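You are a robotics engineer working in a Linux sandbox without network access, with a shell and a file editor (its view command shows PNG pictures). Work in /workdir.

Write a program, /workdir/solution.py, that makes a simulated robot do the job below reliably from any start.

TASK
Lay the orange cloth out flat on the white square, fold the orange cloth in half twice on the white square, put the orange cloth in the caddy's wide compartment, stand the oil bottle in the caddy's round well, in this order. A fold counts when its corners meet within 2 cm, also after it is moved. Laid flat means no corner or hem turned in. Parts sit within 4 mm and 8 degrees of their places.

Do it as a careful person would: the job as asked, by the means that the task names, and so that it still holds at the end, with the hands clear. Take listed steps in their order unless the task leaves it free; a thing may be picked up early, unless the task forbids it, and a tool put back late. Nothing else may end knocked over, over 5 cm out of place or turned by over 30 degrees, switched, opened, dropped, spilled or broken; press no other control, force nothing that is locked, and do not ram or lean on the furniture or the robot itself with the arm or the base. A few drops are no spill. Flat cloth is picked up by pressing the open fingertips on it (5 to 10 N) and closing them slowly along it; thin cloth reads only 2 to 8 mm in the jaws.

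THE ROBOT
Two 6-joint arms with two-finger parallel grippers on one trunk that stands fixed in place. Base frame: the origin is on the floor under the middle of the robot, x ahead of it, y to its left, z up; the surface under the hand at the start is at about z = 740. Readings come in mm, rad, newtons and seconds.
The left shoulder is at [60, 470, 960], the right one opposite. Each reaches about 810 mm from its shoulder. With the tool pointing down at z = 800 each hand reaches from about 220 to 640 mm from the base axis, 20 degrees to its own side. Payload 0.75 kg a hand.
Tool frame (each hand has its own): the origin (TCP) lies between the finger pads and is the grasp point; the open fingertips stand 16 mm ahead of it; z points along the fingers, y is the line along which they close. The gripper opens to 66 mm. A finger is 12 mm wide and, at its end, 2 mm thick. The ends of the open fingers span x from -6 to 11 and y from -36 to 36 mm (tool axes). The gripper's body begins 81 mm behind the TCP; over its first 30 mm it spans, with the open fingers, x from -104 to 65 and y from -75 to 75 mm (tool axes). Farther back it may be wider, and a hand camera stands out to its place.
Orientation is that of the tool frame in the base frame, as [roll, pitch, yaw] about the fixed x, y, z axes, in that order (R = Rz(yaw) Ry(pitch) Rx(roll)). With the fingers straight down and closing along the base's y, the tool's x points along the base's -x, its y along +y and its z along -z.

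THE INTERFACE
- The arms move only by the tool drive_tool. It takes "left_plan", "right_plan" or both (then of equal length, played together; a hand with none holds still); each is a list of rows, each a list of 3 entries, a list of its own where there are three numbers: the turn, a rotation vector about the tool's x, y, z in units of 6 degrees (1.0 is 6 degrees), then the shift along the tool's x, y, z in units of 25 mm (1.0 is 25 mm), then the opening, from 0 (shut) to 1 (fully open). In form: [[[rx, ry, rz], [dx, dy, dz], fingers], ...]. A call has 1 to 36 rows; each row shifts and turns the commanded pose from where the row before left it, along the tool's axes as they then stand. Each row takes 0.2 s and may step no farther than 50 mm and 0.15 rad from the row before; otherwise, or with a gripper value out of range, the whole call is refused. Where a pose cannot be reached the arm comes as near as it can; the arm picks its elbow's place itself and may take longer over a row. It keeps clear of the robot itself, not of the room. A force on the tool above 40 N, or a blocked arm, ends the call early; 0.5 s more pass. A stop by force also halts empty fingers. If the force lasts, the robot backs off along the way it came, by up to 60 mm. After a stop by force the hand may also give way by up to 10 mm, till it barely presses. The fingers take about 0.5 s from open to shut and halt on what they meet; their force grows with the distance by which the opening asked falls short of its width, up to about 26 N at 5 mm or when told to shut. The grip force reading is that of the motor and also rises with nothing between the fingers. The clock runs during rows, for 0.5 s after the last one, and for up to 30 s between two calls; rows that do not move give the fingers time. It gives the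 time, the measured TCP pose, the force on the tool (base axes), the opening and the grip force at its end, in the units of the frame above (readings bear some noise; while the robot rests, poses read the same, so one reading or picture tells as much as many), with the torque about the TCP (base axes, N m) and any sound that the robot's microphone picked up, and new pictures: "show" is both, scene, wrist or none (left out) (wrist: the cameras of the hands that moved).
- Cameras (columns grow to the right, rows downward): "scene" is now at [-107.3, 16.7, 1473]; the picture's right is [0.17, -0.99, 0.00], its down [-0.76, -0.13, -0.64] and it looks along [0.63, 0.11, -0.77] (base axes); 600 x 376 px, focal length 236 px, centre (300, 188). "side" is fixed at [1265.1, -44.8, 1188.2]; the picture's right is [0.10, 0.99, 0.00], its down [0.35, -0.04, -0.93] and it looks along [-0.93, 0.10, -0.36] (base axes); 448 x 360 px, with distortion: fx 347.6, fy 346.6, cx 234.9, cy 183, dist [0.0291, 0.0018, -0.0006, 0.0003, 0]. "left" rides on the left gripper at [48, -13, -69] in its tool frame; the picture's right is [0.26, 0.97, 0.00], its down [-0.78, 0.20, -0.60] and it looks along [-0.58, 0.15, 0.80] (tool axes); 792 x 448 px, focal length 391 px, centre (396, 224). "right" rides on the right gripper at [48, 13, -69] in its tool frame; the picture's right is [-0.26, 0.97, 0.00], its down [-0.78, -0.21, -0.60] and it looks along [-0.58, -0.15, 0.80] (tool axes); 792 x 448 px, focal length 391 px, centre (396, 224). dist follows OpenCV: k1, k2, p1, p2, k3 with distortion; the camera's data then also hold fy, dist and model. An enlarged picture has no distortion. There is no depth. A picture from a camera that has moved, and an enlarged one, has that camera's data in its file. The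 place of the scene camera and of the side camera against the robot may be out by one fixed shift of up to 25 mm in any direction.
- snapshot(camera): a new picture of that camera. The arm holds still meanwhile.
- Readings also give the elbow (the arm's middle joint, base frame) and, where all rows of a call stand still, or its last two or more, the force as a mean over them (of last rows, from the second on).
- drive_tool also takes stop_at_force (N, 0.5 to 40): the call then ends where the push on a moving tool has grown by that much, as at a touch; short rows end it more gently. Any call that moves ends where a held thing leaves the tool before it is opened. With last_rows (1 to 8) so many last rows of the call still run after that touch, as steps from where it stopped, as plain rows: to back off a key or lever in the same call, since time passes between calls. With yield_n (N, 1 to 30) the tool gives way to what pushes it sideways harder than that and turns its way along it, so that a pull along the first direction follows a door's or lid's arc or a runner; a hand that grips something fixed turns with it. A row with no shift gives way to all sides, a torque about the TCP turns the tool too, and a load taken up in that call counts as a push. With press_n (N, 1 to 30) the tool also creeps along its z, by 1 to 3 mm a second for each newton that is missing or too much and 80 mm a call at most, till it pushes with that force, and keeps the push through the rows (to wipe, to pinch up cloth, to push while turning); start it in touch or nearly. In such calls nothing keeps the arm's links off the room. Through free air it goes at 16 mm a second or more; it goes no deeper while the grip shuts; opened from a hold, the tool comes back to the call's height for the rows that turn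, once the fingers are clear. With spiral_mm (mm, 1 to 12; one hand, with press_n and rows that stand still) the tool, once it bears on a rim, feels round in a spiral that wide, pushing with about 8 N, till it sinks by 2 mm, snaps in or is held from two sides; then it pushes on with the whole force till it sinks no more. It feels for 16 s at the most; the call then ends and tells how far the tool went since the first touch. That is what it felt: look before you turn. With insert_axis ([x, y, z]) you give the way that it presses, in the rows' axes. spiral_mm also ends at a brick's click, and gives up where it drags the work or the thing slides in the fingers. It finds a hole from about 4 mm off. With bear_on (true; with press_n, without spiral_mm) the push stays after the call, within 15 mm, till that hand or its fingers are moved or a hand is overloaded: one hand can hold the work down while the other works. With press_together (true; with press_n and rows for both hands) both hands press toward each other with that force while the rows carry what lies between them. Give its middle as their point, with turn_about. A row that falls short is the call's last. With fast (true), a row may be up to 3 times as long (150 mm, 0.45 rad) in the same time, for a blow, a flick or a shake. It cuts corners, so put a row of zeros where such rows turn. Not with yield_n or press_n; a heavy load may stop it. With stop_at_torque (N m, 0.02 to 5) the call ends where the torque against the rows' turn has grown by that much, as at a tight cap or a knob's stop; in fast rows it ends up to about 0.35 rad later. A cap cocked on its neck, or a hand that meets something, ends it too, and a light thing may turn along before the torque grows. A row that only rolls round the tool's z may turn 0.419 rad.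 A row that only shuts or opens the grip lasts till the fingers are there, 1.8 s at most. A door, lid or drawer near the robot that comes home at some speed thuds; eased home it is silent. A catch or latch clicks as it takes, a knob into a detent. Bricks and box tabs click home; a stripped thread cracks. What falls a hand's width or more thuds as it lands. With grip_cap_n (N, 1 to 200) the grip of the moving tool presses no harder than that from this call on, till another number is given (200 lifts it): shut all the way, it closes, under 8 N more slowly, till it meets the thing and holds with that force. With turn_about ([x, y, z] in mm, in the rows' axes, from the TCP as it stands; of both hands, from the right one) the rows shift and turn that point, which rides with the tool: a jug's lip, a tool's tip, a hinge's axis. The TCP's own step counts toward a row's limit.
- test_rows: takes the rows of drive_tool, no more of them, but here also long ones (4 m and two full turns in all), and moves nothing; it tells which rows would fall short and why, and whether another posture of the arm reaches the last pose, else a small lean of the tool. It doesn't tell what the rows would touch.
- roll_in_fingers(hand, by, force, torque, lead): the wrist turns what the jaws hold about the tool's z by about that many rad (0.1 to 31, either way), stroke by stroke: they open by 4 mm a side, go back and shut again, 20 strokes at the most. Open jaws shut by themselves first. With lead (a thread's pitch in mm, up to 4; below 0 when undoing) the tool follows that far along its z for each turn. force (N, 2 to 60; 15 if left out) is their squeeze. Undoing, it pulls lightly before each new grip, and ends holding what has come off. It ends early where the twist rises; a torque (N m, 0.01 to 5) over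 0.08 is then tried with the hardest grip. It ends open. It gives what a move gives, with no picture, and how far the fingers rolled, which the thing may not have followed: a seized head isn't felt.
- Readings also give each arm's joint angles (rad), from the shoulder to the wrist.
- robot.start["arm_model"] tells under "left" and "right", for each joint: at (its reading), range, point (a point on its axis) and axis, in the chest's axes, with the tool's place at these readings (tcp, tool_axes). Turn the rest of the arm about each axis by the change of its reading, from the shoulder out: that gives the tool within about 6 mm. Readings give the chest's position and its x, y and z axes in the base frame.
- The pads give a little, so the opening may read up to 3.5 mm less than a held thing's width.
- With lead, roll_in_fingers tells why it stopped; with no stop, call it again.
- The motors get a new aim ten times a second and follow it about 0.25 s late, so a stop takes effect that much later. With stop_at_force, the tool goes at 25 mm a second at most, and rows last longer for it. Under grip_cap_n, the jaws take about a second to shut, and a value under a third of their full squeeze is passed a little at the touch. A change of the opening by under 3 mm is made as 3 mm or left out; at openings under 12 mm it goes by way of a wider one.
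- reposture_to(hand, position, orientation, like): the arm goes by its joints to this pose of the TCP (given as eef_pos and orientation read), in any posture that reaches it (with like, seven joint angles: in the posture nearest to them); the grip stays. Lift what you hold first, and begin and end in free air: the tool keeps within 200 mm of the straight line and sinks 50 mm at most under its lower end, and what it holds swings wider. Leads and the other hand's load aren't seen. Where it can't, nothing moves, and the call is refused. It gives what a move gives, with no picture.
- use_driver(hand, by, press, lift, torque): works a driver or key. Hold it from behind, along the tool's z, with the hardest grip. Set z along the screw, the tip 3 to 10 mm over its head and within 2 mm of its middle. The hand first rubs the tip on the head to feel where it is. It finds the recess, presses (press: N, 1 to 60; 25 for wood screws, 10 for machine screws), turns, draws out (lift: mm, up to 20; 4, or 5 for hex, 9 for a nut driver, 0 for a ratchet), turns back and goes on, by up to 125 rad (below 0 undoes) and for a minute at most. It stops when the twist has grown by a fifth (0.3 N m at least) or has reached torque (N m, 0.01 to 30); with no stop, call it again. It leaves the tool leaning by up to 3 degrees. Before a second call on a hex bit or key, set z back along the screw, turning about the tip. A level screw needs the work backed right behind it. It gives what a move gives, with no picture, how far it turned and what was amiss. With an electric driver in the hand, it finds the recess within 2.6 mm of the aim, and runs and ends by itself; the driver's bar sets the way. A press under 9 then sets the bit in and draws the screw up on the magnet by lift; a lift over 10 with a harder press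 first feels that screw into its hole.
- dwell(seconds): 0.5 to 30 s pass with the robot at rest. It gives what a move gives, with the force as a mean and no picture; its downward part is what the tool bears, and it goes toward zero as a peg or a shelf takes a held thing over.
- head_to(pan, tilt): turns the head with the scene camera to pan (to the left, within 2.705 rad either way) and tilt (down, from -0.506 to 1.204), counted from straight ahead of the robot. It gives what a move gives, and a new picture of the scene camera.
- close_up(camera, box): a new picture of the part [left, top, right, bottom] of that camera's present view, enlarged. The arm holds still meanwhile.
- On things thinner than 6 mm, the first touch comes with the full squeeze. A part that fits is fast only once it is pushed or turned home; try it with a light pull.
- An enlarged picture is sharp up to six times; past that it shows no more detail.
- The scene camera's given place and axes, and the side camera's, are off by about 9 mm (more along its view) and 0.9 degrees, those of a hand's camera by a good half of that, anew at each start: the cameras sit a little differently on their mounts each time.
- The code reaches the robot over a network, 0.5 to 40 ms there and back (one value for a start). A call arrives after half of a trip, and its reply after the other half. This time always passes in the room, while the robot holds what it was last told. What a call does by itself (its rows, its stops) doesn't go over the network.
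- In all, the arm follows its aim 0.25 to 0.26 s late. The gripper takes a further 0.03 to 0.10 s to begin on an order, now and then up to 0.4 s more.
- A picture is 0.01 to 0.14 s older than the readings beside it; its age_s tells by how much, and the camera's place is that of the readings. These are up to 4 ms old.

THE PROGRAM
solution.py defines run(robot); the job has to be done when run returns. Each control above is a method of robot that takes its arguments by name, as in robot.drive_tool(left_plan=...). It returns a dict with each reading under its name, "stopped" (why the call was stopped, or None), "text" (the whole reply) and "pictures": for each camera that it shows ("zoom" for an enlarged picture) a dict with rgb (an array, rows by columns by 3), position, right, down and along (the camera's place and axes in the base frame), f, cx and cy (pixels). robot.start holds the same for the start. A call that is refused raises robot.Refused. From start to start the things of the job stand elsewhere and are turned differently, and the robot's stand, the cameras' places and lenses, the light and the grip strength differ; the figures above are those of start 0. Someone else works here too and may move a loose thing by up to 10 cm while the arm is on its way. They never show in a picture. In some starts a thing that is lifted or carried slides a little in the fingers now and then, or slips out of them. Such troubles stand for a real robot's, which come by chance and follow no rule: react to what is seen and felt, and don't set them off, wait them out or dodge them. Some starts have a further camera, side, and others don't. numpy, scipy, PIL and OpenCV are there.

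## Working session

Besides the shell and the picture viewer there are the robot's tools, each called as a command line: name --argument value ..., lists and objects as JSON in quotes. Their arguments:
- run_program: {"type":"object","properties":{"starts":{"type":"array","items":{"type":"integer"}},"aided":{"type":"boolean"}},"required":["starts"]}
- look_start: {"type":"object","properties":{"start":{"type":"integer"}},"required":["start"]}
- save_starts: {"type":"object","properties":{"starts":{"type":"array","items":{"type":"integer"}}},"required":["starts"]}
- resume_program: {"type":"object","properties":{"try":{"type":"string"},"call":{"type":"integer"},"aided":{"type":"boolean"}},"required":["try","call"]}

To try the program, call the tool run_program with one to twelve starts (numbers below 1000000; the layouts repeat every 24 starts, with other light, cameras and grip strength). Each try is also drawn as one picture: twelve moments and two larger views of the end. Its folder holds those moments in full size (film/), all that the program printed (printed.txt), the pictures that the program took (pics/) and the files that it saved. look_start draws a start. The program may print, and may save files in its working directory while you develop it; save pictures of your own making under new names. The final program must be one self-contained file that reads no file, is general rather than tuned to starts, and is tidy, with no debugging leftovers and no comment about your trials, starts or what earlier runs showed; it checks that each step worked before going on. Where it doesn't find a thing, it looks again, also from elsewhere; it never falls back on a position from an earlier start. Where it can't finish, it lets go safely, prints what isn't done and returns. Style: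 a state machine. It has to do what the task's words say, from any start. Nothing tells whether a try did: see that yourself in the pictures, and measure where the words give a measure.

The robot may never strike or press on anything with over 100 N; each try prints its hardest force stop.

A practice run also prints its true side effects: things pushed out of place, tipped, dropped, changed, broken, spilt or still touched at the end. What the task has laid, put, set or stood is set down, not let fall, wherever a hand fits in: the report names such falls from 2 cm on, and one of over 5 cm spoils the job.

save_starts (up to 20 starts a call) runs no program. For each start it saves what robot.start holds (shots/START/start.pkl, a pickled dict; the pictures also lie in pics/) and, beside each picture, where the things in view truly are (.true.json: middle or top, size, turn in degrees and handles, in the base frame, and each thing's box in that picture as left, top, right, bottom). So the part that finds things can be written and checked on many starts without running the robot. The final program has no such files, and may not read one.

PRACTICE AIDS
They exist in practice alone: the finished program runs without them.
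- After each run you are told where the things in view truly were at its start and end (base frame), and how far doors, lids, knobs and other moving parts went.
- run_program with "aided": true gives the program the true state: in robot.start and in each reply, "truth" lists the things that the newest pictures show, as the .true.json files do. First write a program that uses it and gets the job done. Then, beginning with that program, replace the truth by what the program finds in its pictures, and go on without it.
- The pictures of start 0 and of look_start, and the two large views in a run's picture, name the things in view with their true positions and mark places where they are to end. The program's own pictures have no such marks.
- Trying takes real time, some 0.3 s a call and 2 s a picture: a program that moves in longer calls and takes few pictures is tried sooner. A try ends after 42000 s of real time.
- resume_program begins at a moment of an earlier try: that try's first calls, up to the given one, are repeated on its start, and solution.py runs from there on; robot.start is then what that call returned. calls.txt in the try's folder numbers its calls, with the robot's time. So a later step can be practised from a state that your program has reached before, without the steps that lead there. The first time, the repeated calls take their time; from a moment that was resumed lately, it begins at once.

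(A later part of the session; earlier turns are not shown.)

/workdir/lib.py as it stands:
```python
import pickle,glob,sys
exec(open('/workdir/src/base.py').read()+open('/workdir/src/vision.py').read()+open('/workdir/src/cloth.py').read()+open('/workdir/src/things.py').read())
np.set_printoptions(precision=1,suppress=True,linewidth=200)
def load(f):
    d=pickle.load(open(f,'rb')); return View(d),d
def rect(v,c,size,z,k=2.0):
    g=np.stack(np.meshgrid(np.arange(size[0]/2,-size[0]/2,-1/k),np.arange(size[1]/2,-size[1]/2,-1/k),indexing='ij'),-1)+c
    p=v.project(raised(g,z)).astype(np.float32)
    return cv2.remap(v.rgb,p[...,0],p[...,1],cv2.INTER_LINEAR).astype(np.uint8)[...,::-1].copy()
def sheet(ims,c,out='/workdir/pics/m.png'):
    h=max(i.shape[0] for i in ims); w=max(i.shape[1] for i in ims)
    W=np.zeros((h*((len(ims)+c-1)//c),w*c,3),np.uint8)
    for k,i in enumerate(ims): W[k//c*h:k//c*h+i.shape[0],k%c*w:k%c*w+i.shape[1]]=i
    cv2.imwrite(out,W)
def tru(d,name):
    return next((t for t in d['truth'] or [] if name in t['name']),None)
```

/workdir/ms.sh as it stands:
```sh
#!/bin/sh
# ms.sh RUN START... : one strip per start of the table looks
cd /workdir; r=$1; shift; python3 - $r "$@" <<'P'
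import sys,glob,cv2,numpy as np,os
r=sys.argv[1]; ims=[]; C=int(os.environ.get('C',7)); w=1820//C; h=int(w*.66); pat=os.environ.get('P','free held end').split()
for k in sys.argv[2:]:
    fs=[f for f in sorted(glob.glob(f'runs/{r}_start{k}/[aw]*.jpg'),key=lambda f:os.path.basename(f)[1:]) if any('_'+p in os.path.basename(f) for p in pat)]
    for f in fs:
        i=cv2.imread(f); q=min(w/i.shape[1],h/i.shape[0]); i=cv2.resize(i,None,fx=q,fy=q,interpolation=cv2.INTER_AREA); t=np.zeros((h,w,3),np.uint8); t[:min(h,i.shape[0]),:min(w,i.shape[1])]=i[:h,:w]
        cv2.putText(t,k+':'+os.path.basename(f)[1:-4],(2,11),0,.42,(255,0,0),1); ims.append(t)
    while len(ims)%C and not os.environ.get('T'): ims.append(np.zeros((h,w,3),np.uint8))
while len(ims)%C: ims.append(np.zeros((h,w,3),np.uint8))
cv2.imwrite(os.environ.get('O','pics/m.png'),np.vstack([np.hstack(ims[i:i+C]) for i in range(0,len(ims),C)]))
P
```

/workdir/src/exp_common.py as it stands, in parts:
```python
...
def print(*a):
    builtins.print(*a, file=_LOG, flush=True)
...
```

```bash
cd /workdir; cat src/job_bottle.py src/exp_common.py src/e3.py src/r10.py build.sh mk.sh; ls runs/017_start2; P="s0 laid tugged" C=3 ./ms.sh 017 2
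```

```text
    # ------------------------------------------------------------ states that stand the bottle in the well

    def look_down(self, place, back, z, tilt):
        """The left hand's picture from just above a place."""
        yaw = radial("left", place)
        spot, tip = place - back * heading(yaw), self.arms.aim("left")[0]
        height = max(z, TABLE + BOTTLE_HEIGHT + 45)
        self.arms.move({"left": [(raised(tip, max(tip[2], height)),),
                                 (raised(spot, height), attitude(yaw, tilt), FULL_OPEN), (raised(spot, z),)]})
        self.arms.rest(["left"], show="wrist")
        return self.eyes.wrist("left")

    def see_bottle(self, view):
        """The bottle's foot, wherever it stands upright; or None."""
        for floor, around, reach in ((CADDY_FLOOR, self.well, 5), (TABLE, self.square + [40, 480], 220),
                                     (CADDY_TOP, self.well, 110)):
            place = find_bottle(view, around, reach, floor)
            if place is not None:
                return raised(place, floor)
        return None

    def take_bottle(self):
        self.step_aside()
        view = self.see_caddy()
        foot = self.see_bottle(view) if self.well is not None else None
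        if foot is None:
            return self.look_elsewhere(self.take_bottle)
        if foot[2] == CADDY_FLOOR:
            return None
        yaw = radial("left", self.well)
        stance = level_attitude("left", raised(self.well + 12 * heading(yaw), 870), yaw)
        tilt = max(0.18, stance[1] if stance else 0.6)
        well = find_well(self.look_down(self.well, 38, CADDY_TOP + 78, tilt), self.well, 25)
        if well is None:
            return self.take_bottle
        place = find_bottle(self.look_down(foot[:2], 12, foot[2] + BOTTLE_HEIGHT + 34, tilt), foot[:2], 40, foot[2], False)
        if place is None:
            return self.take_bottle
        outward = raised(heading(radial("left", place)), 0.0)
        grip = raised(place, foot[2] + 60) + 2 * outward
        self.arms.move({"left": [(grip + 45 * UP - 8 * outward,), (grip,), (None, None, 46.0), (None, None, 0.0), (None,)]},
                       speed=120)
        tip, axes = self.arms.pose("left")
        self.grip = BottleGrip(axes.T @ (raised(place, foot[2]) - tip) * [1, 0, 1], tilt, well - self.well)
        return self.carry_bottle if self.holds_bottle() else self.leave_bottle

    def holds_bottle(self):
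        return abs(self.arms.width("left") - BOTTLE + 2) < 4

    def move_bottle(self, feet, speed):
        """Takes the held bottle's foot through (place, lean) pairs. True if it is still in the jaws."""
        path = [self.grip.pose(foot, lean) for foot, lean in feet]
        return self.arms.move({"left": path}, speed=speed, through_slips=False) and self.holds_bottle()

    def carry_bottle(self):
        """Low round the caddy to the side of the well, then up and over it."""
        foot = self.grip.foot(*self.arms.pose("left"))
        local = turned(foot[:2] - self.well, -self.caddy_yaw)
        low = max(foot[2], TABLE) + 14
        side = self.well + turned([-10.0, np.sign(local[1]) * (COMPARTMENT[1] / 2 + 55)], self.caddy_yaw)
        if abs(local[1]) < COMPARTMENT[1] / 2 + 25:
            side = foot[:2]
        if not self.move_bottle([(raised(foot, low), 0.0), (raised(side, low), 0.0)], 140):
            return self.leave_bottle
        before = self.well
        self.see_caddy()
        if self.well is None or norm(self.well - before) < 2.5:
            self.well = before
        over = raised(self.well + self.grip.well_error, CADDY_TOP + 18)
        if not self.move_bottle([(raised(side, over[2]), 0.0), (over, 0.0)], 120):
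            return self.leave_bottle
        return self.insert_bottle

    def insert_bottle(self):
        """The leaning bottle dips its edge into the well, which centres it; then it is righted and lowered."""
        rim = raised(self.well + self.grip.well_error, CADDY_TOP)
        outward = raised(heading(radial("left", rim)), 0.0)

        def dipped(lean, depth, beyond):
            return rim + beyond * outward + (BOTTLE / 2 * np.sin(lean) - depth) * UP, lean

        self.note('hover')
        if not self.move_bottle([dipped(0.3, -6.0, 3.0)], 60):
            return self.leave_bottle
        rim = rim - np.clip(self.arms.miss("left"), -3, 3)
        self.note('lean')
        self.move_bottle([dipped(0.3, 5.0, 2.0), dipped(0.3, 7.0, -1.0)], 20)
        self.note('dip')
        self.move_bottle([dipped(lean, depth, -2.0) for lean, depth in ((0.24, 7.5), (0.18, 8.0), (0.12, 9.0), (0.06, 10.0))]
                         + [dipped(0.0, 11.0, 0.0)], 20)
        self.note('right')
        if self.arms.miss("left")[2] < 6:
            self.move_bottle([dipped(0.0, CADDY_TOP - CADDY_FLOOR + 1.0, 0.0)], 35)
        self.note('down')
        if self.holds_bottle() and self.grip.foot(*self.arms.pose("left"))[2] > CADDY_TOP - 12 and self.spend("insertion"):
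            self.move_bottle([dipped(0.0, -14.0, 0.0)], 60)
            self.grip.well_error = self.grip.well_error + turned([2.5, 0.0], 2.4 * self.spent["insertion"])
            return self.insert_bottle
        return self.leave_bottle

    def leave_bottle(self):
        """Sets down what is still held where it is, opens the hand and lifts it clear."""
        arms = self.arms
        if arms.width("left") > 15 and self.grip.foot(*arms.pose("left"))[2] > CADDY_FLOOR + 4:
            arms.move({"left": [(raised(arms.aim("left")[0], TABLE + 56),)]}, speed=25, stop_at_force=12)
        tip, axes = arms.pose("left")
        arms.move({"left": [(tip, axes), (None, None, 48.0), (None, None, FULL_OPEN), (None,)]})
        arms.move({"left": [(tip - 45 * axes[:, 2],), (raised(tip - 45 * axes[:, 2], tip[2] + 110),)]}, speed=120)
        return self.take_bottle

import time, pickle, builtins
_LOG = open('log.txt', 'w')
def print(*a):
    builtins.print(*a, file=_LOG, flush=True)
T0 = time.time()
np.set_printoptions(precision=1, suppress=True, linewidth=200)
def log(A, tag):
    s = f"{tag:10s} t={A.last['time_s']:.1f} real={time.time()-T0:.0f}"
    for h in HANDS:
        s += f" | {h[0]} aim{A.aim[h][0]} got{A.read(h)[0]} F{A.force(h)} w{A.width(h)}"
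    print(s)
def truth(r, name='orange cloth'):
    for t in r.get('truth') or []:
        if t['name'] == name: return t
def proj(c, P):
    d = np.asarray(P, float) - c['position']
    return np.stack([c['cx'] + c['f'] * (d @ c['right']) / (d @ c['along']), c['cy'] + c['f'] * (d @ c['down']) / (d @ c['along'])], -1)
def zoom(robot, name, cam, P, r):
    uv = proj(cam, P); k = cam['f'] * r / ((np.asarray(P) - cam['position']) @ cam['along'])
    H, W = cam['rgb'].shape[:2]
    rep = robot.close_up(camera=name, box=[int(max(0, uv[0] - k)), int(max(0, uv[1] - k)), int(min(W, uv[0] + k)), int(min(H, uv[1] + k))])
    t = truth(rep)
    if t: print('   cloth', t.get('own_corners'), t.get('lies_open'), t.get('top_z'), {k: v for k, v in t.items() if k not in ('own_corners','lies_open','top_z','name','corners')})
    return rep

class Dev(Job):
    n = 0; pics = False
    def note(self, tag, touch=None, pic=False):
        A = self.arms
        s = f"{tag:8s} t={A.last['time_s']:.1f} real={time.time()-T0:.0f}"
        for h in (touch or HANDS):
            s += f" | {h[0]} at{A.pose(h)[0]} lag{A.pose(h)[0]-A.aim(h)[0]} F{np.array(A.last[h + '_contact_force'])} w{A.width(h)}" + (f" off{A.pose(h)[0]-touch[h]}" if isinstance(touch, dict) else '')
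        print(s)
        if pic and self.pics:
            self.n += 1
            for h in (touch or HANDS):
                im = self.robot.r.snapshot(camera=h)['pictures'][h]['rgb']
                cv2.imwrite(f'w{self.n:02d}_{tag}_{h[0]}.jpg', im[..., ::-1])
    tag = ''
    def __init__(self, robot):
        super().__init__(robot); self.handler.note = self.note
    def see_cloth(self):
        o = super().see_cloth(); self.t = truth(self.robot.seen)
        self.keep(self.tag, self.view, o, self.t)
        return o
    def keep(self, tag, v, o, t):
        self.n += 1
        print('LOOK', tag, 'area %.2f' % (o.area / 9e4) if o else None, t and np.array(t['own_corners']).astype(int).tolist(), t and t['lies_open'], t and {k: x for k, x in t.items() if k not in ('own_corners','lies_open','name','corners','centre','box')})
        pickle.dump(dict(rgb=v.rgb.astype(np.uint8), position=v.position, right=v.axes[:, 0], down=v.axes[:, 1], along=v.axes[:, 2], f=v.f, cx=v.centre[0] + .5, cy=v.centre[1] + .5, square=self.square, truth=t, hands={h: (*self.arms.pose(h), self.arms.width(h)) for h in HANDS}, dS=getattr(self, 'dS', 0)), open(f'v{self.n:02d}_{tag}.pkl', 'wb'))
        im = np.ascontiguousarray(v.rgb.astype(np.uint8)[..., ::-1])
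        if o:
            cv2.polylines(im, [v.project(raised(o.points, 741.5)).round().astype(np.int32)], True, (255, 0, 0), 1)
            for p in o.tips:
                u = v.project(raised(p.place, 741.5)).astype(int); cv2.putText(im, '%d/%.1f' % (np.degrees(p.angle), p.cornerness), tuple(u), 0, .4, (0, 90, 0), 1)
        if t:
            for k, c in enumerate(t['own_corners']):
                cv2.circle(im, tuple(v.project(np.array(c) + np.r_[self.dS, 0]).astype(int)), 3, (0, 0, 255), -1)
        cv2.imwrite(f'a{self.n:02d}_{tag}.jpg', im)
    def snap(self, tag, P, r=230):
        v = self.eyes.scene(np.array([P + np.array(d) * r for d in ((1,1,0),(-1,1,0),(1,-1,0),(-1,-1,0))]))
        self.t = truth(self.robot.seen); self.keep(tag, v, None, self.t)

class Spy:
    def __init__(self, robot):
        self.r = robot; self.start = robot.start; self.Refused = robot.Refused; self.seen = robot.start
    def __getattr__(self, name):
        def call(**k):
            r = getattr(self.r, name)(**k)
            if name == 'close_up' or r.get('pictures'): self.seen = r
            if r.get('stopped') or 'out of reach' in r['text']: print('  STOP', name, r.get('stopped'), [l for l in r['text'].split('\n') if 'out of reach' in l])
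            for l in r['text'].split('\n'):
                if 'sound' in l or 'hear' in l or 'microphone' in l: print('  SOUND', l)
            return r
        return call

def begin(robot):
    J = Dev(Spy(robot)); A = J.arms
    print('cal', J.calibrate()); S = J.square
    J.dS = S - np.array(truth(robot.start, 'white square')['top'][:2]); print('dS', J.dS, J.square_yaw)
    print('STATE', dict(square=S.tolist(), yaw=float(J.square_yaw), dS=J.dS.tolist(), offsets={h: A.offsets[h].round(5).tolist() for h in HANDS}, mount={h: J.eyes.mount[h].round(5).tolist() for h in HANDS}, pos=J.eyes.whole.position.tolist(), axes=J.eyes.whole.axes.tolist()))
    J.var = int(round(robot.start['left_eef_pos'][0] * 10)); J.rng = np.random.default_rng(J.var)
    return J

def TC(J): return np.array(J.t['own_corners']) + np.r_[J.dS, 0]
def step(J, state):
    J.tag = state.__name__; print('##', J.tag, J.arms.last['time_s']); return state()
def savev(J, tag, v, **k):
    pickle.dump(dict(rgb=v.rgb.astype(np.uint8), position=v.position, right=v.axes[:, 0], down=v.axes[:, 1], along=v.axes[:, 2], f=v.f, cx=v.centre[0] + .5, cy=v.centre[1] + .5, square=J.square, dS=J.dS, truth=J.robot.seen.get('truth'), hands={h: (*J.arms.pose(h), J.arms.width(h)) for h in HANDS}, **k), open(f'{tag}.pkl', 'wb'))

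def restore(robot, st):
    J = Dev(Spy(robot)); A = J.arms
    J.square, J.square_yaw, J.dS = np.array(st['square']), st['yaw'], np.array(st['dS'])
    for h in HANDS:
        A.offsets[h] = np.array(st['offsets'][h]); J.eyes.mount[h] = np.array(st['mount'][h]); A.aims[h] = A.pose(h)
    J.eyes.whole = View(robot.snapshot(camera='scene')['pictures']['scene']).placed(np.array(st['pos']), np.array(st['axes']))
    J.var = 0
    return J
def wpic(J, tag, hands=HANDS):
    J.n += 1
    for h in hands:
        r = J.robot.r.close_up(camera=h, box=[196, 100, 596, 400])
        cv2.imwrite(f'w{J.n:02d}_{tag}_{h[0]}.jpg', r['pictures']['zoom']['rgb'][..., ::-1])
    t = truth(r); print('PIC', J.n, tag, t and np.array(t['own_corners']).astype(int).tolist(), t and (t['lies_open'], t['top_z']))
    if t: J.t = t
class Exp(Dev):
    lays = 0; tugs = 0
    def __init__(self, robot):
        super().__init__(robot); self.handler.hang = self.hang
    def hang(self):
        A = self.arms; hs = [h for h in HANDS if h in self.handler.held]
        if not hs: return
        P = np.mean([A.pose(h)[0] for h in hs], 0); z = P[2]
        v = self.eyes.scene(np.vstack([raised(rectangle(P, (240, 380)), TABLE), raised(rectangle(P, (60, 380)), z + 30)]))
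        self.t = truth(self.robot.seen); self.keep('hang', v, None, self.t); self.note('hang', hs)
    def look_caddy(self):
        M = self.well - WELL_TO_COMPARTMENT * heading(self.caddy_yaw)
        v = self.eyes.scene(raised(rectangle(M, (280, 300)), 760)); self.t = truth(self.robot.seen); self.keep('stowed', v, None, self.t)
    def see_cloth(self):
        o = super().see_cloth()
        if o is not None and (o.area > .7 * 9e4 or self.tag.startswith('check')):
            s = Sheet(o); print('   sheet sides', s.sides, 'gaps', s.gaps, 'wav', np.array(s.waviness), 'yaw %.2f' % s.yaw, 'mid', s.middle - self.square, 'corner', np.array([t.cornerness for t in s.tips]))
        return o
    def lies_flat(self):
        if self.tag == 'survey' and self.tugs >= 1 and self.lays >= 2 and self.cloth.area > .92 * 9e4: return True
        return super().lies_flat() or (self.lays >= 3 and self.cloth.area > .9 * 9e4)
    def well_placed(self):
        return self.tugs >= 2 or (super().well_placed() and (self.tugs or self.var % 2))
    def tug(self):
        self.tugs += 1; return super().tug()
    def lay_open(self, away):
        self.lays += 1; print('   LAY away', away, [(h, round(p.yaw, 2), round(p.tilt, 2), round(p.askew, 2), p.opening) for h, p in self.handler.held.items()]); return super().lay_open(away)
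    def corner_pinch(self, hand, tip, other):
        along = unit(other - tip.place)
        if self.geo == 'hem' or self.tag == 'take_apex': return super().corner_pinch(hand, tip, other)
        if self.geo == 'tip': return Pinch.at_tip(hand, tip, 14., 34.)
        n = turned(along, np.pi / 2); n *= np.sign(n @ tip.inward)
        return Pinch.along_hem(hand, tip.place + 12 * n, n, tip.inward, 10., 36.)
    def stack_pinch(self, corner, inward):
        return Pinch('left', corner + self.stack_inset * inward, inward, 50.)
    def stack_release(self, way):
        if self.var % 3 == 0: self.handler.let_go(['left'], sweep=20 * way)
        else: self.handler.unpinch(['left'])
    def check_stowed(self):
        super().check_stowed(); return None

def setup(J):
    J.geo = ['hem', 'hem', 'tip', 'norm'][J.var // 3 % 4]; J.stack_inset = [-4., 12.][J.var // 12 % 2]
    print('VAR', J.geo, J.stack_inset, 'tug', not J.var % 2, 'unpinch', J.var % 3 > 0)
def run(robot):
    global Dev
    Dev = Exp
    J = begin(robot); A = J.arms; setup(J); state = J.survey if getattr(robot, "flat", False) else J.take_tip
    while state and A.last['time_s'] < 225:
        state = step(J, state)
    print('END', state, A.last['time_s'])
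#!/bin/sh
cd /workdir; cat src/base.py src/vision.py src/cloth.py src/things.py src/handling.py src/grip.py src/job_look.py src/job_flat.py src/job_fold.py src/job_bottle.py src/exp_common.py src/e3.py "$@" > solution.py; python3 -m py_compile solution.py
#!/bin/sh
# mk.sh RUN_FOLDER src/rN.py : builds a resume program with that run's calibration
cd /workdir; echo "ST = $(grep -m1 STATE runs/$1/log.txt | cut -c7-)" > /tmp/st.py; shift; ./build.sh /tmp/st.py "$@"
a01_s0.jpg
a02_tip_laid.jpg
a03_tip_tugged.jpg
a04_hem_laid.jpg
a05_hem_tugged.jpg
a06_norm_laid.jpg
a07_norm_tugged.jpg
a08_tip_laid.jpg
a09_tip_tugged.jpg
calls.txt
film
film.png
log.txt
pics
printed.txt
solution.py
v01_s0.pkl
v02_tip_laid.pkl
v03_tip_tugged.pkl
v04_hem_laid.pkl
v05_hem_tugged.pkl
v06_norm_laid.pkl
v07_norm_tugged.pkl
v08_tip_laid.pkl
v09_tip_tugged.pkl
```

View /workdir/pics/m.png

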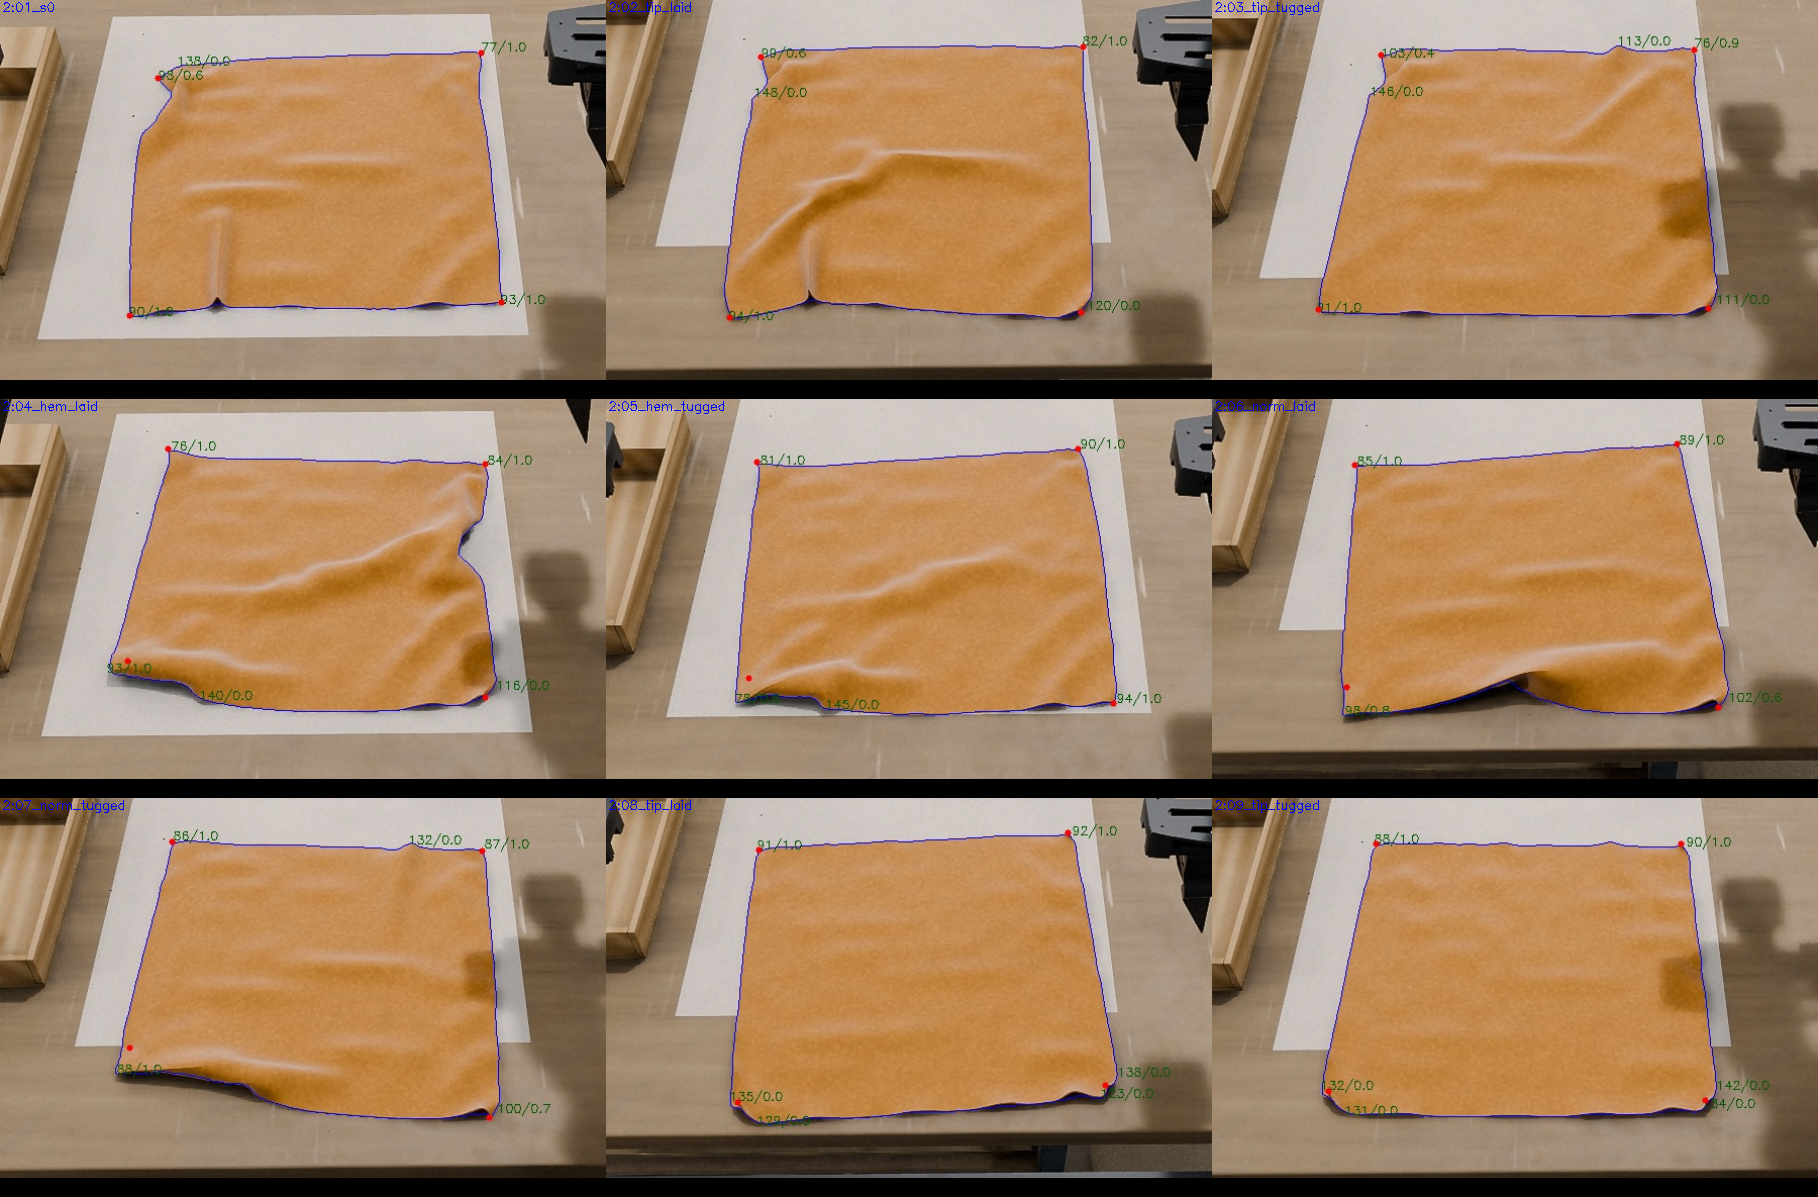

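```bash
cd /workdir
python3 - <<'P'
from lib import *
ims=[]
for f in ['v02_tip_laid','v03_tip_tugged','v08_tip_laid','v09_tip_tugged']:
    v,d=load(f'runs/017_start2/{f}.pkl')
    C=np.array(d['truth']['own_corners'],float)
    print(f,d['truth'])
    C=C[np.argsort(C[:,0])][:2]
    for c in C[np.argsort(-C[:,1])]:
        ims.append(rect(v,c[:2]+d['dS']+[10,0],(100,110),741,4.0))
sheet(ims,4)
P
```

```text
v02_tip_laid {'name': 'orange cloth', 'centre': [441.0, 37.0, 742.0], 'corners': [[291.0, 175.0, 744.0], [296.0, -101.0, 741.0], [585.0, -126.0, 741.0], [570.0, 188.0, 745.0]], 'top_z': 760.0, 'own_corners': [[585.0, -126.0, 741.0], [296.0, -101.0, 741.0], [291.0, 175.0, 744.0], [570.0, 188.0, 745.0]], 'lies_open': 0.95}
v03_tip_tugged {'name': 'orange cloth', 'centre': [471.0, 35.0, 742.0], 'corners': [[328.0, 195.0, 742.0], [329.0, -112.0, 741.0], [616.0, -123.0, 741.0], [607.0, 181.0, 744.0]], 'top_z': 750.0, 'own_corners': [[616.0, -123.0, 741.0], [329.0, -112.0, 741.0], [328.0, 195.0, 742.0], [607.0, 181.0, 744.0]], 'lies_open': 0.97}
v08_tip_laid {'name': 'orange cloth', 'centre': [414.0, 41.0, 742.0], 'corners': [[273.0, 186.0, 741.0], [290.0, -121.0, 749.0], [562.0, -101.0, 751.0], [550.0, 205.0, 741.0]], 'top_z': 756.0, 'own_corners': [[283.0, -112.0, 756.0], [562.0, -101.0, 751.0], [550.0, 205.0, 741.0], [271.0, 178.0, 752.0]], 'lies_open': 0.99}
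v09_tip_tugged {'name': 'orange cloth', 'centre': [444.0, 44.0, 742.0], 'corners': [[316.0, 200.0, 741.0], [302.0, -104.0, 755.0], [588.0, -99.0, 741.0], [594.0, 195.0, 741.0]], 'top_z': 755.0, 'own_corners': [[302.0, -104.0, 755.0], [583.0, -104.0, 751.0], [594.0, 195.0, 741.0], [313.0, 192.0, 752.0]], 'lies_open': 0.98}
```

View /workdir/pics/m.png

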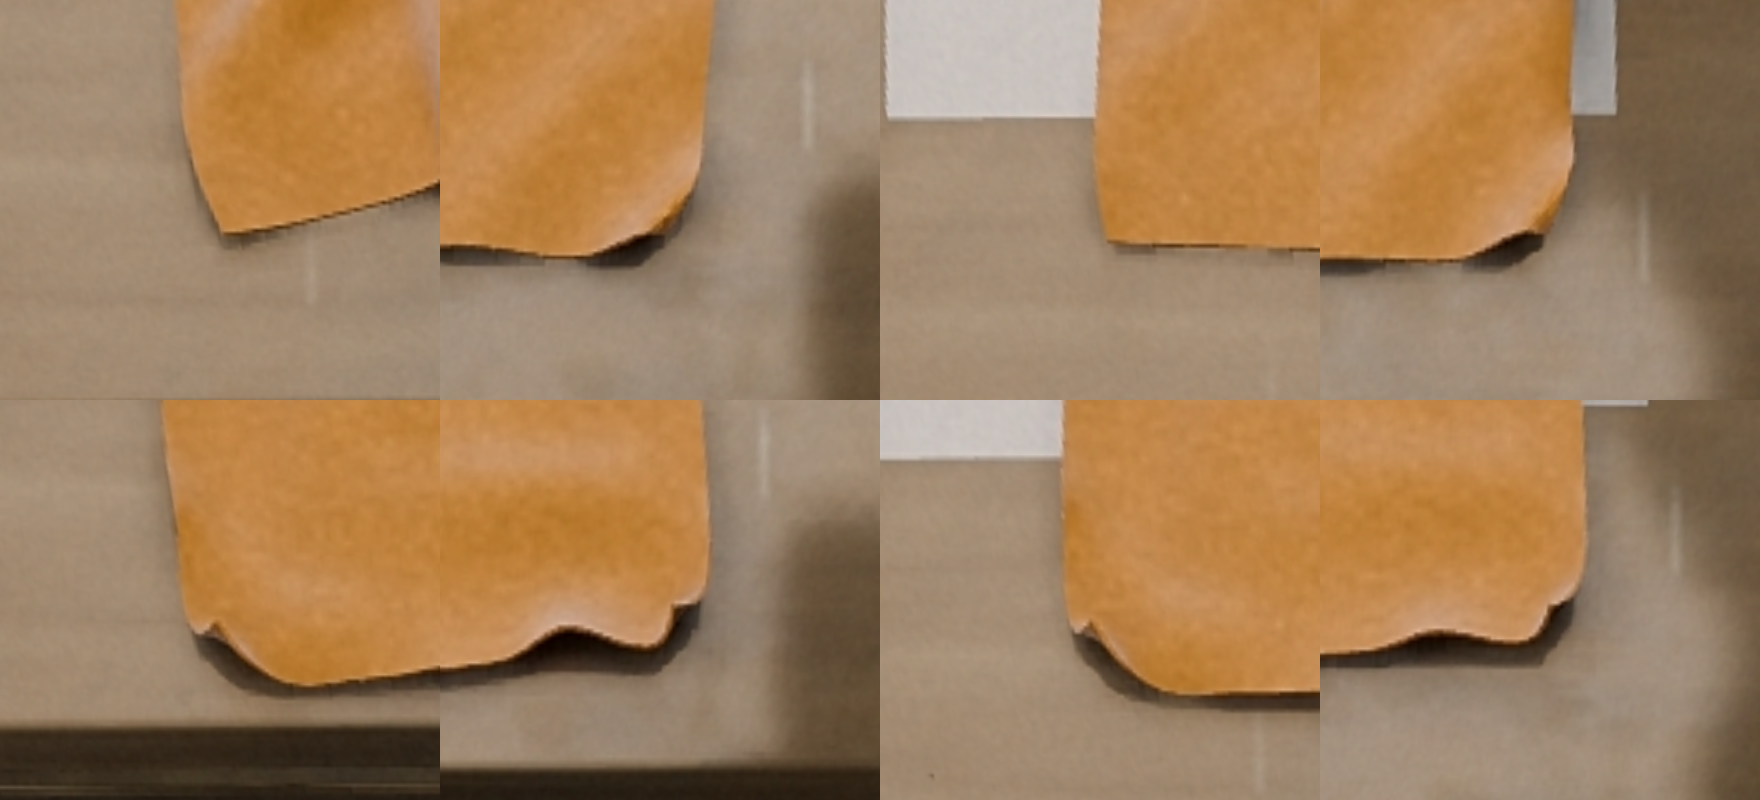

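```bash
cd /workdir; for s in 2 5; do echo == $s; sed -n '/## fold_once/,$p' runs/015_start$s/log.txt | cut -c1-260; done; ls runs/015_start2 runs/015_start5 | tr '\n' ' '
```

```text
== 2
## fold_once 117.1
down     t=122.2 real=1076 | l at[526.9 183.3 740.2] lag[ 1.4 -0.3  4.2] F[-9.7  5.3 10.7] w39.7 off[ 1.4 -0.3 -0.3] | r at[530.9 -93.8 741.3] lag[1.3 1.2 3.7] F[7.8 5.6 7.3] w38.7 off[ 1.3  1.2 -0.8]
shut     t=129.4 real=1208 | l at[528.  180.9 740.4] lag[ 2.5 -2.6  4.4] F[-3.9  2.2  8.3] w2.2 off[ 2.5 -2.6 -0.1] | r at[531.7 -92.7 741.4] lag[2.1 2.3 3.8] F[-2.3 -1.1  4.7] w2.9 off[ 2.1  2.3 -0.7]
LOOK hang None [[620, -115, 771], [594, -107, 775], [618, 196, 774], [649, 189, 796]] 0.12 {'top_z': 919.0}
hang     t=131.9 real=1251 | l at[606.9 181.7 903.9] lag[-1.  -0.7 -3.1] F[ 21.5 -12.1   1. ] w2.2 | r at[606.2 -91.5 902.2] lag[-1.8  0.9 -4.8] F[ 8.7  6.3 -3.3] w2.6
laid     t=134.3 real=1290 | l at[378.7 180.4 746.3] lag[ 0.8 -2.   0.3] F[ 8.5 -6.7 -4.1] w2.2 | r at[378.4 -90.  748. ] lag[0.4 2.3 2. ] F[ 8.8 10.4 -3.3] w3.2
## check_half 140.8
LOOK check_half area 0.49 [[513, -119, 741], [505, -117, 741], [511, 199, 743], [503, 195, 746]] 0.51 {'top_z': 755.0}
   sheet sides [143.6 314.6 139.5 309.9] gaps [0.  5.  7.2 0. ] wav [1.7 2.9 1.1 3. ] yaw -0.00 mid [-101.4  -18.5] corner [1. 1. 1. 1.]
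## fold_twice 144.2
down     t=148.5 real=1406 | l at[511.   35.  743.2] lag[ 0.8 -5.4  5.5] F[-7.2  6.9  9.2] w44.2 off[ 0.8 -5.4  1. ] | r at[390.1  46.  747.6] lag[0.8 0.4 5.8] F[ -4.6 -10.5   8. ] w44.2 off[0.8 0.4 1.3]
shut     t=155.9 real=1563 | l at[511.2  33.2 743.5] lag[ 1.1 -7.2  5.8] F[-9.3  8.8  7.6] w4.2 off[ 1.1 -7.2  1.3] | r at[394.3  46.6 747.5] lag[5.  0.9 5.7] F[ 0.5 -2.   3. ] w2.6 off[5.  0.9 1.2]
LOOK hang None [[621, 98, 773], [606, 90, 770], [604, 88, 769], [569, 97, 798]] 0.09 {'top_z': 923.0}
hang     t=160.8 real=1615 | l at[590.7  76.1 907.7] lag[-0.3 -3.3  2.7] F[-14.2  12.9  -2.1] w3.8 | r at[592.2 -39.8 903.9] lag[ 1.3 -0.4 -1.1] F[-17.5  -8.8   1.3] w2.6
laid     t=163.6 real=1644 | l at[381.7  77.8 746.8] lag[ 0.7 -1.5 -0.9] F[  9.2 -13.4  -4.3] w3.8 | r at[382.1 -37.3 753.2] lag[1.1 2.  1.5] F[ 7.   6.2 -5.8] w3.2
## check_quarter 165.5
LOOK check_quarter area 0.27 [[511, 100, 742], [510, 93, 742], [509, 90, 741], [464, 104, 743]] 0.26 {'top_z': 770.0}
   sheet sides [162.1 151.3 160.3 147.2] gaps [ 5.8  0.   8.1 13. ] wav [0.9 7.5 6.3 2.4] yaw 0.13 mid [-110.5  -38.1] corner [1.  0.8 1.  0. ]
## stow_cloth 169.7
down     t=177.2 real=1694 | l at[484.   75.9 742.4] lag[ 0.5 -2.5  6.4] F[-7.7  7.2 11.2] w48.6 off[ 0.5 -2.5  1.9]
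shut     t=179.1 real=1717 | l at[478.5  63.1 743.1] lag[10.8  4.1  7.1] F[ 4.3 -0.1  7.6] w4.5 off[ -4.9 -15.3   2.6]
LOOK hang None [[472, 49, 787], [473, 48, 784], [506, 86, 741], [469, 101, 743]] 0.25 {'top_z': 813.0}
hang     t=180.2 real=1730 | l at[458.7  47.2 793.8] lag[ 0.5 -0.2 -6.2] F[ 2.2 -2.4 -6. ] w4.2
LOOK hang None [[444, 13, 955], [444, 12, 952], [507, 86, 741], [463, 101, 741]] 0.17 {'top_z': 984.0}
hang     t=182.2 real=1747 | l at[429.9  12.  961.8] lag[ 0.1 -0.5 -3.2] F[ 10.1 -13.4   0.1] w4.2
LOOK hang None [[572, 430, 747], [573, 429, 747], [488, 228, 741], [447, 279, 746]] 0.35 {'top_z': 793.0}
hang     t=187.3 real=1784 | l at[556.1 428.7 752.1] lag[ 0.4  0.6 -1.9] F[-11.3   0.7   3. ] w4.2
updown   t=188.3 real=1790 | l at[560.7 427.6 747.7] lag[ 5.  -0.5  4.7] F[-3.8  0.7  9.2] w4.2 | r at[ 361.6 -190.9  900.6] lag[ 2.6 -0.9  0.6] F[-3.  -2.2  0.9] w44.2
## check_stowed 190.9
LOOK stowed None [[584, 463, 747], [577, 447, 747], [488, 228, 741], [443, 279, 744]] 0.36 {'top_z': 793.0}
END None 194.0
== 5
## fold_once 195.3
down     t=200.7 real=1820 | l at[478.9 222.3 740.3] lag[0.7 0.7 4.3] F[-9.7  4.5 12.4] w39.2 off[ 0.7  0.7 -0.2] | r at[478.4 -58.2 739.5] lag[0.4 0.8 3. ] F[-1.7 -2.6  8.9] w39.5 off[ 0.4  0.8 -1.5]
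shut     t=208.8 real=1932 | l at[480.5 220.3 740.5] lag[ 2.3 -1.2  4.5] F[-3.6  3.  10.1] w3.0 off[ 2.3 -1.2  0. ] | r at[480.4 -57.5 739.5] lag[2.3 1.5 2.9] F[-8.4 -8.7  6.8] w3.0 off[ 2.3  1.5 -1.6]
LOOK hang None [[592, -73, 776], [607, -63, 781], [561, 231, 783], [556, 228, 782]] 0.12 {'top_z': 923.0}
hang     t=211.6 real=1982 | l at[573.7 215.8 909.1] lag[-1.3 -0.1  2.1] F[10.7 -4.6 -0.9] w2.8 | r at[574.8 -63.3 903.9] lag[-0.2 -0.4 -3.1] F[20.6 18.   1.3] w3.0
laid     t=214.0 real=2039 | l at[345.3 215.7 744.8] lag[ 0.3 -0.3 -1.2] F[ 7.5 -6.2 -5.5] w2.8 | r at[344.1 -62.3 745.4] lag[-0.9  0.6 -0.6] F[ 8.  12.1 -5.6] w2.2
## check_half 220.5
LOOK check_half area 0.50 [[480, -77, 750], [480, -73, 757], [482, 235, 741], [478, 233, 741]] 0.5 {'top_z': 757.0}
   sheet sides [143.9 319.1 140.9 309.7] gaps [0.  8.2 7.  0. ] wav [1.3 3.  1.4 4.7] yaw -0.01 mid [-81.  -32.6] corner [1.  0.7 1.  1. ]
## fold_twice 224.3
down     t=228.7 real=2204 | l at[474.   73.7 742.1] lag[-1.  -2.3  6.1] F[-11.1   9.8  11. ] w45.0 off[-1.  -2.3  1.6] | r at[356.9  82.  746.4] lag[-0.1  2.9  4.6] F[ -4.4 -13.2   7.5] w45.2 off[-0.1  2.9  0.1]
shut     t=232.5 real=2330 | l at[475.7  71.5 742.3] lag[ 0.6 -4.4  6.3] F[-11.4  11.6   8.1] w5.0 off[ 0.6 -4.4  1.8] | r at[361.3  82.5 746.4] lag[4.3 3.4 4.6] F[ 0.7 -0.8  3.8] w3.0 off[4.3 3.4 0.1]
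LOOK hang None [[584, 51, 767], [587, 59, 771], [565, 80, 763], [568, 83, 765]] 0.08 {'top_z': 919.0}
hang     t=237.3 real=2420 | l at[556.8  76.1 901.9] lag[-3.2 -1.9 -3.1] F[ 9.6 -8.2 -4.2] w4.8 | r at[556.9 -35.1 907. ] lag[-3.1  2.8  2. ] F[-18.4  -9.1  -0.3] w3.0
laid     t=239.7 real=2451 | l at[350.   74.  749.7] lag[-0.  -4.   3.7] F[  9.4 -12.3  -1.9] w4.5 | r at[351.5 -35.8 754.6] lag[1.5 2.2 2.8] F[ 7.7  8.2 -4.3] w3.0
END <bound method Job.check_quarter of <<run_path>.Exp object at 0x7f7ddc1b9940>> 241.7
runs/015_start2: a01_survey.jpg a02_take_tip.jpg a03_take_tail.jpg a04_hang.jpg a05_take_apex.jpg a06_hang.jpg a07_survey.jpg a08_hang.jpg a09_survey.jpg a10_survey.jpg a11_hang.jpg a12_check_half.jpg a13_hang.jpg a14_check_quarter.jpg a15_hang.jpg a16_hang.jpg a17_hang.jpg a18_stowed.jpg calls.txt film film.png log.txt pics printed.txt solution.py v01_survey.pkl v02_take_tip.pkl v03_take_tail.pkl v04_hang.pkl v05_take_apex.pkl v06_hang.pkl v07_survey.pkl v08_hang.pkl v09_survey.pkl v10_survey.pkl v11_hang.pkl v12_check_half.pkl v13_hang.pkl v14_check_quarter.pkl v15_hang.pkl v16_hang.pkl v17_hang.pkl v18_stowed.pkl  runs/015_start5: a01_survey.jpg a02_take_tip.jpg a03_take_tail.jpg a04_take_tip.jpg a05_take_tail.jpg a06_hang.jpg a07_take_apex.jpg a08_hang.jpg a09_survey.jpg a10_take_tip.jpg a11_take_tail.jpg a12_hang.jpg a13_take_apex.jpg a14_hang.jpg a15_survey.jpg a16_hang.jpg a17_survey.jpg a18_survey.jpg a19_hang.jpg a20_check_half.jpg a21_hang.jpg calls.txt film film.png log.txt pics printed.txt solution.py v01_survey.pkl v02_take_tip.pkl v03_take_tail.pkl v04_take_tip.pkl v05_take_tail.pkl v06_hang.pkl v07_take_apex.pkl v08_hang.pkl v09_survey.pkl v10_take_tip.pkl v11_take_tail.pkl v12_hang.pkl v13_take_apex.pkl v14_hang.pkl v15_survey.pkl v16_hang.pkl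 v17_survey.pkl v18_survey.pkl v19_hang.pkl v20_check_half.pkl v21_hang.pkl 
```

```bash
cd /workdir; P="check stow fold" C=4 T=1 ./ms.sh 015 2 5
```

```text
(no output)
```

View /workdir/pics/m.png

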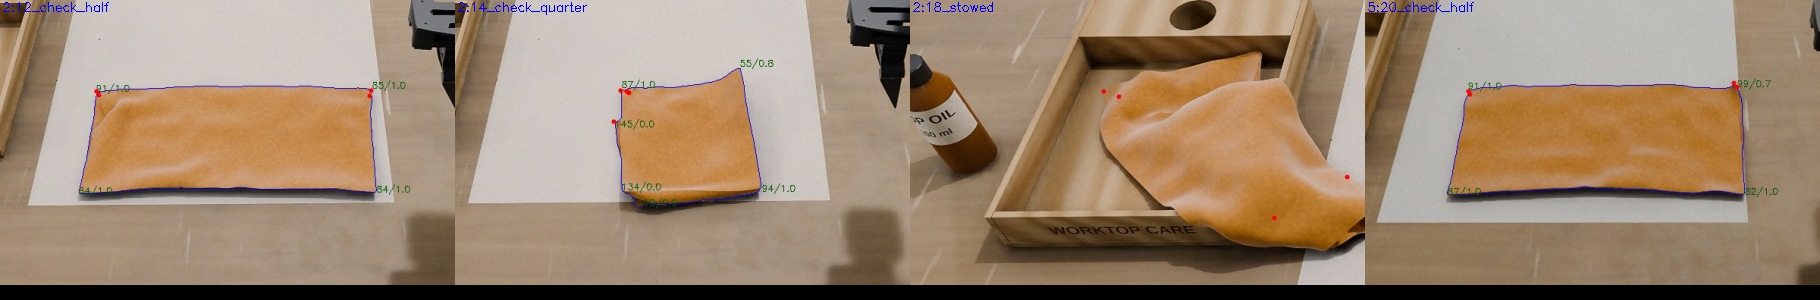

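```bash
cd /workdir; ls runs | tr '\n' ' '; P="take_apex" C=5 T=1 ./ms.sh 015 $(ls -d runs/015_start* | sed 's/.*start//' | sort -n); cat src/r5.py | head -50; grep -h "test_rows" src/*.py | head
```

```text
003_start0 004_start0 004_start2 004_start5 004_start7 005_start0 005_start10 005_start16 005_start22 005_start3 005_start8 006_start0 006_start10 006_start16 006_start22 006_start3 006_start8 007_start0 007_start1 007_start10 007_start11 007_start13 007_start15 007_start2 007_start23 007_start4 007_start5 007_start8 007_start9 008_start0 008_start1 008_start10 008_start11 008_start13 008_start2 008_start3 008_start4 008_start5 008_start6 008_start7 008_start8 009_start10 010_start2 011_start0 011_start10 011_start11 011_start12 011_start13 011_start15 011_start17 011_start2 011_start21 011_start4 011_start5 011_start8 012_start0 012_start10 012_start11 012_start12 012_start13 012_start15 012_start17 012_start2 012_start21 012_start4 012_start5 012_start8 013_start0 013_start10 013_start11 013_start13 013_start2 013_start21 014_start0 014_start10 014_start11 014_start12 014_start13 014_start15 014_start17 014_start2 014_start21 014_start4 014_start5 014_start8 015_start0 015_start1 015_start10 015_start11 015_start13 015_start15 015_start18 015_start2 015_start20 015_start4 015_start5 015_start8 016_start2 017_start2 import json
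def trial(J, left, right):
    A, H, g = J.arms, J.handler, J.rng; C0 = TC(J); tips = dict(left=left, right=right)
    t = unit(left.place - right.place); n = turned(t, np.pi / 2); n *= np.sign(n @ (J.cloth.middle - left.place))
    rows = int(g.choice([3, 10])); stretch = float(g.choice([-10, 4, 18])); un = int(g.choice(2)); P = {}; R = {}
    for h in HANDS:
        along = -SIDE[h] * t; c = tips[h].place
        r = R[h] = dict(h=h, rows=rows, stretch=stretch, un=un, geo=str(g.choice(['tip', 'hem', 'norm'])), op=float(g.choice([30, 44, 58])), inset=float(g.choice([-5, 7])), shift=float(g.choice([1, 0, -1])), roll=float(g.choice([-3, 0, 3])), press=float(g.choice([3, 9])))
        u, side = dict(tip=(unit(along + n), 0 * n), hem=(along, 9 * n), norm=(n, 10 * along))[r['geo']]
        p = P[h] = Pinch(h, c + r['inset'] * u + side, u, r['op'])
        if not p.stance: return False
        p.shift, p.roll, p.press = r['shift'], np.radians(r['roll']), r['press']; r.update(tilt=p.tilt, askew=p.askew, k=int(np.argmin(np.linalg.norm(C0[:, :2] - c, axis=1))), x=c[0])
    def note(tag, touch, pic):
        for h in HANDS:
            R[h][tag + '_w'] = A.width(h); R[h][tag + '_F'] = A.force(h)[2]; d = A.pose(h)[0] - touch[h]
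            R[h][tag + '_off'] = [d[:2] @ P[h].line, d[2]]; y = A.pose(h)[1][:, 1]; R[h][tag + '_roll'] = -np.degrees(y[2]) * np.sign(y[:2] @ P[h].line)
        if tag == 'down' and g.random() < .3: J.pics = True; J.note(tag, touch, True); J.pics = False
    H.note = note; H.pinch(list(P.values()), rows); H.note = J.note
    at = {h: A.pose(h)[0][:2] for h in HANDS}
    A.move({h: [(raised(at[h] - SIDE[h] * 8 * t + 8 * n, TABLE + 55),)] for h in HANDS})
    C = np.array(truth(J.robot.snapshot(camera='scene'))['own_corners'])
    for h in HANDS: R[h].update(lift_w=A.width(h), lift_z=C[R[h]['k'], 2] - TABLE)
    goal = {h: P[h].hold() + SIDE[h] * stretch / 2 * t - 6 * n for h in HANDS}
    A.move({h: [(raised(goal[h], TABLE + 45),)] for h in HANDS})
    C = np.array(truth(J.robot.snapshot(camera='scene'))['own_corners']); span = norm(A.pose('left')[0] - A.pose('right')[0]) - norm(P['left'].hold() - P['right'].hold())
    for h in HANDS: R[h].update(str_w=A.width(h), str_z=C[R[h]['k'], 2] - TABLE, span=span)
    A.move({h: [(raised(goal[h] - 6 * n, TABLE + 10 + 9 * np.sin(P[h].tilt)),)] for h in HANDS})
    if un:
        down = H.touch_down({h: raised(A.pose(h)[0], P[h].touch()[2]) for h in HANDS}, dict(left=4, right=4))
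        A.play({h: [(down[h] - raised(P[h].line, 0) * w / 2, A.aim(h)[1], w) for w in np.linspace(12, min(66, P[h].opening + 8), 5)] + [(down[h] - raised(P[h].line, 0) * P[h].opening / 2 + 30 * UP, A.aim(h)[1], min(66, P[h].opening + 8))] for h in HANDS})
    else: H.release(HANDS)
    J.park(wide=False); J.tag = 'trial'; o = J.see_cloth(); C = TC(J)
    for h in HANDS:
        k = R[h]['k']; d = [norm(C[k] - C[(k + j) % 4]) for j in (1, 2, 3)]; d0 = [norm(C0[k] - C0[(k + j) % 4]) for j in (1, 2, 3)]
        R[h].update(end_z=C[k, 2] - TABLE, diag=d[1], diag0=d0[1], n=J.n)
        print('TRIAL', json.dumps({k: (np.round(v, 2).tolist() if not isinstance(v, str) else v) for k, v in R[h].items()}))
    return True

def run(robot):
    J = begin(robot); A = J.arms; state = J.survey; J.tag = 'start'
    while A.last['time_s'] < 235:
        if state == J.take_hem:
            C = TC(J); ok = lambda t: np.linalg.norm(C - raised(t.place, 741), axis=1).min() < 12
            ch = [c for c in J.hem_choices() if ok(c[1]) and ok(c[2]) and norm(c[1].place - c[2].place) > 283]
            if ch and trial(J, *ch[J.rng.integers(len(ch))][1:3]): continue
        state = step(J, state)
    J.handler.release(HANDS)
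    r = J.robot.r.test_rows(**plans)
```

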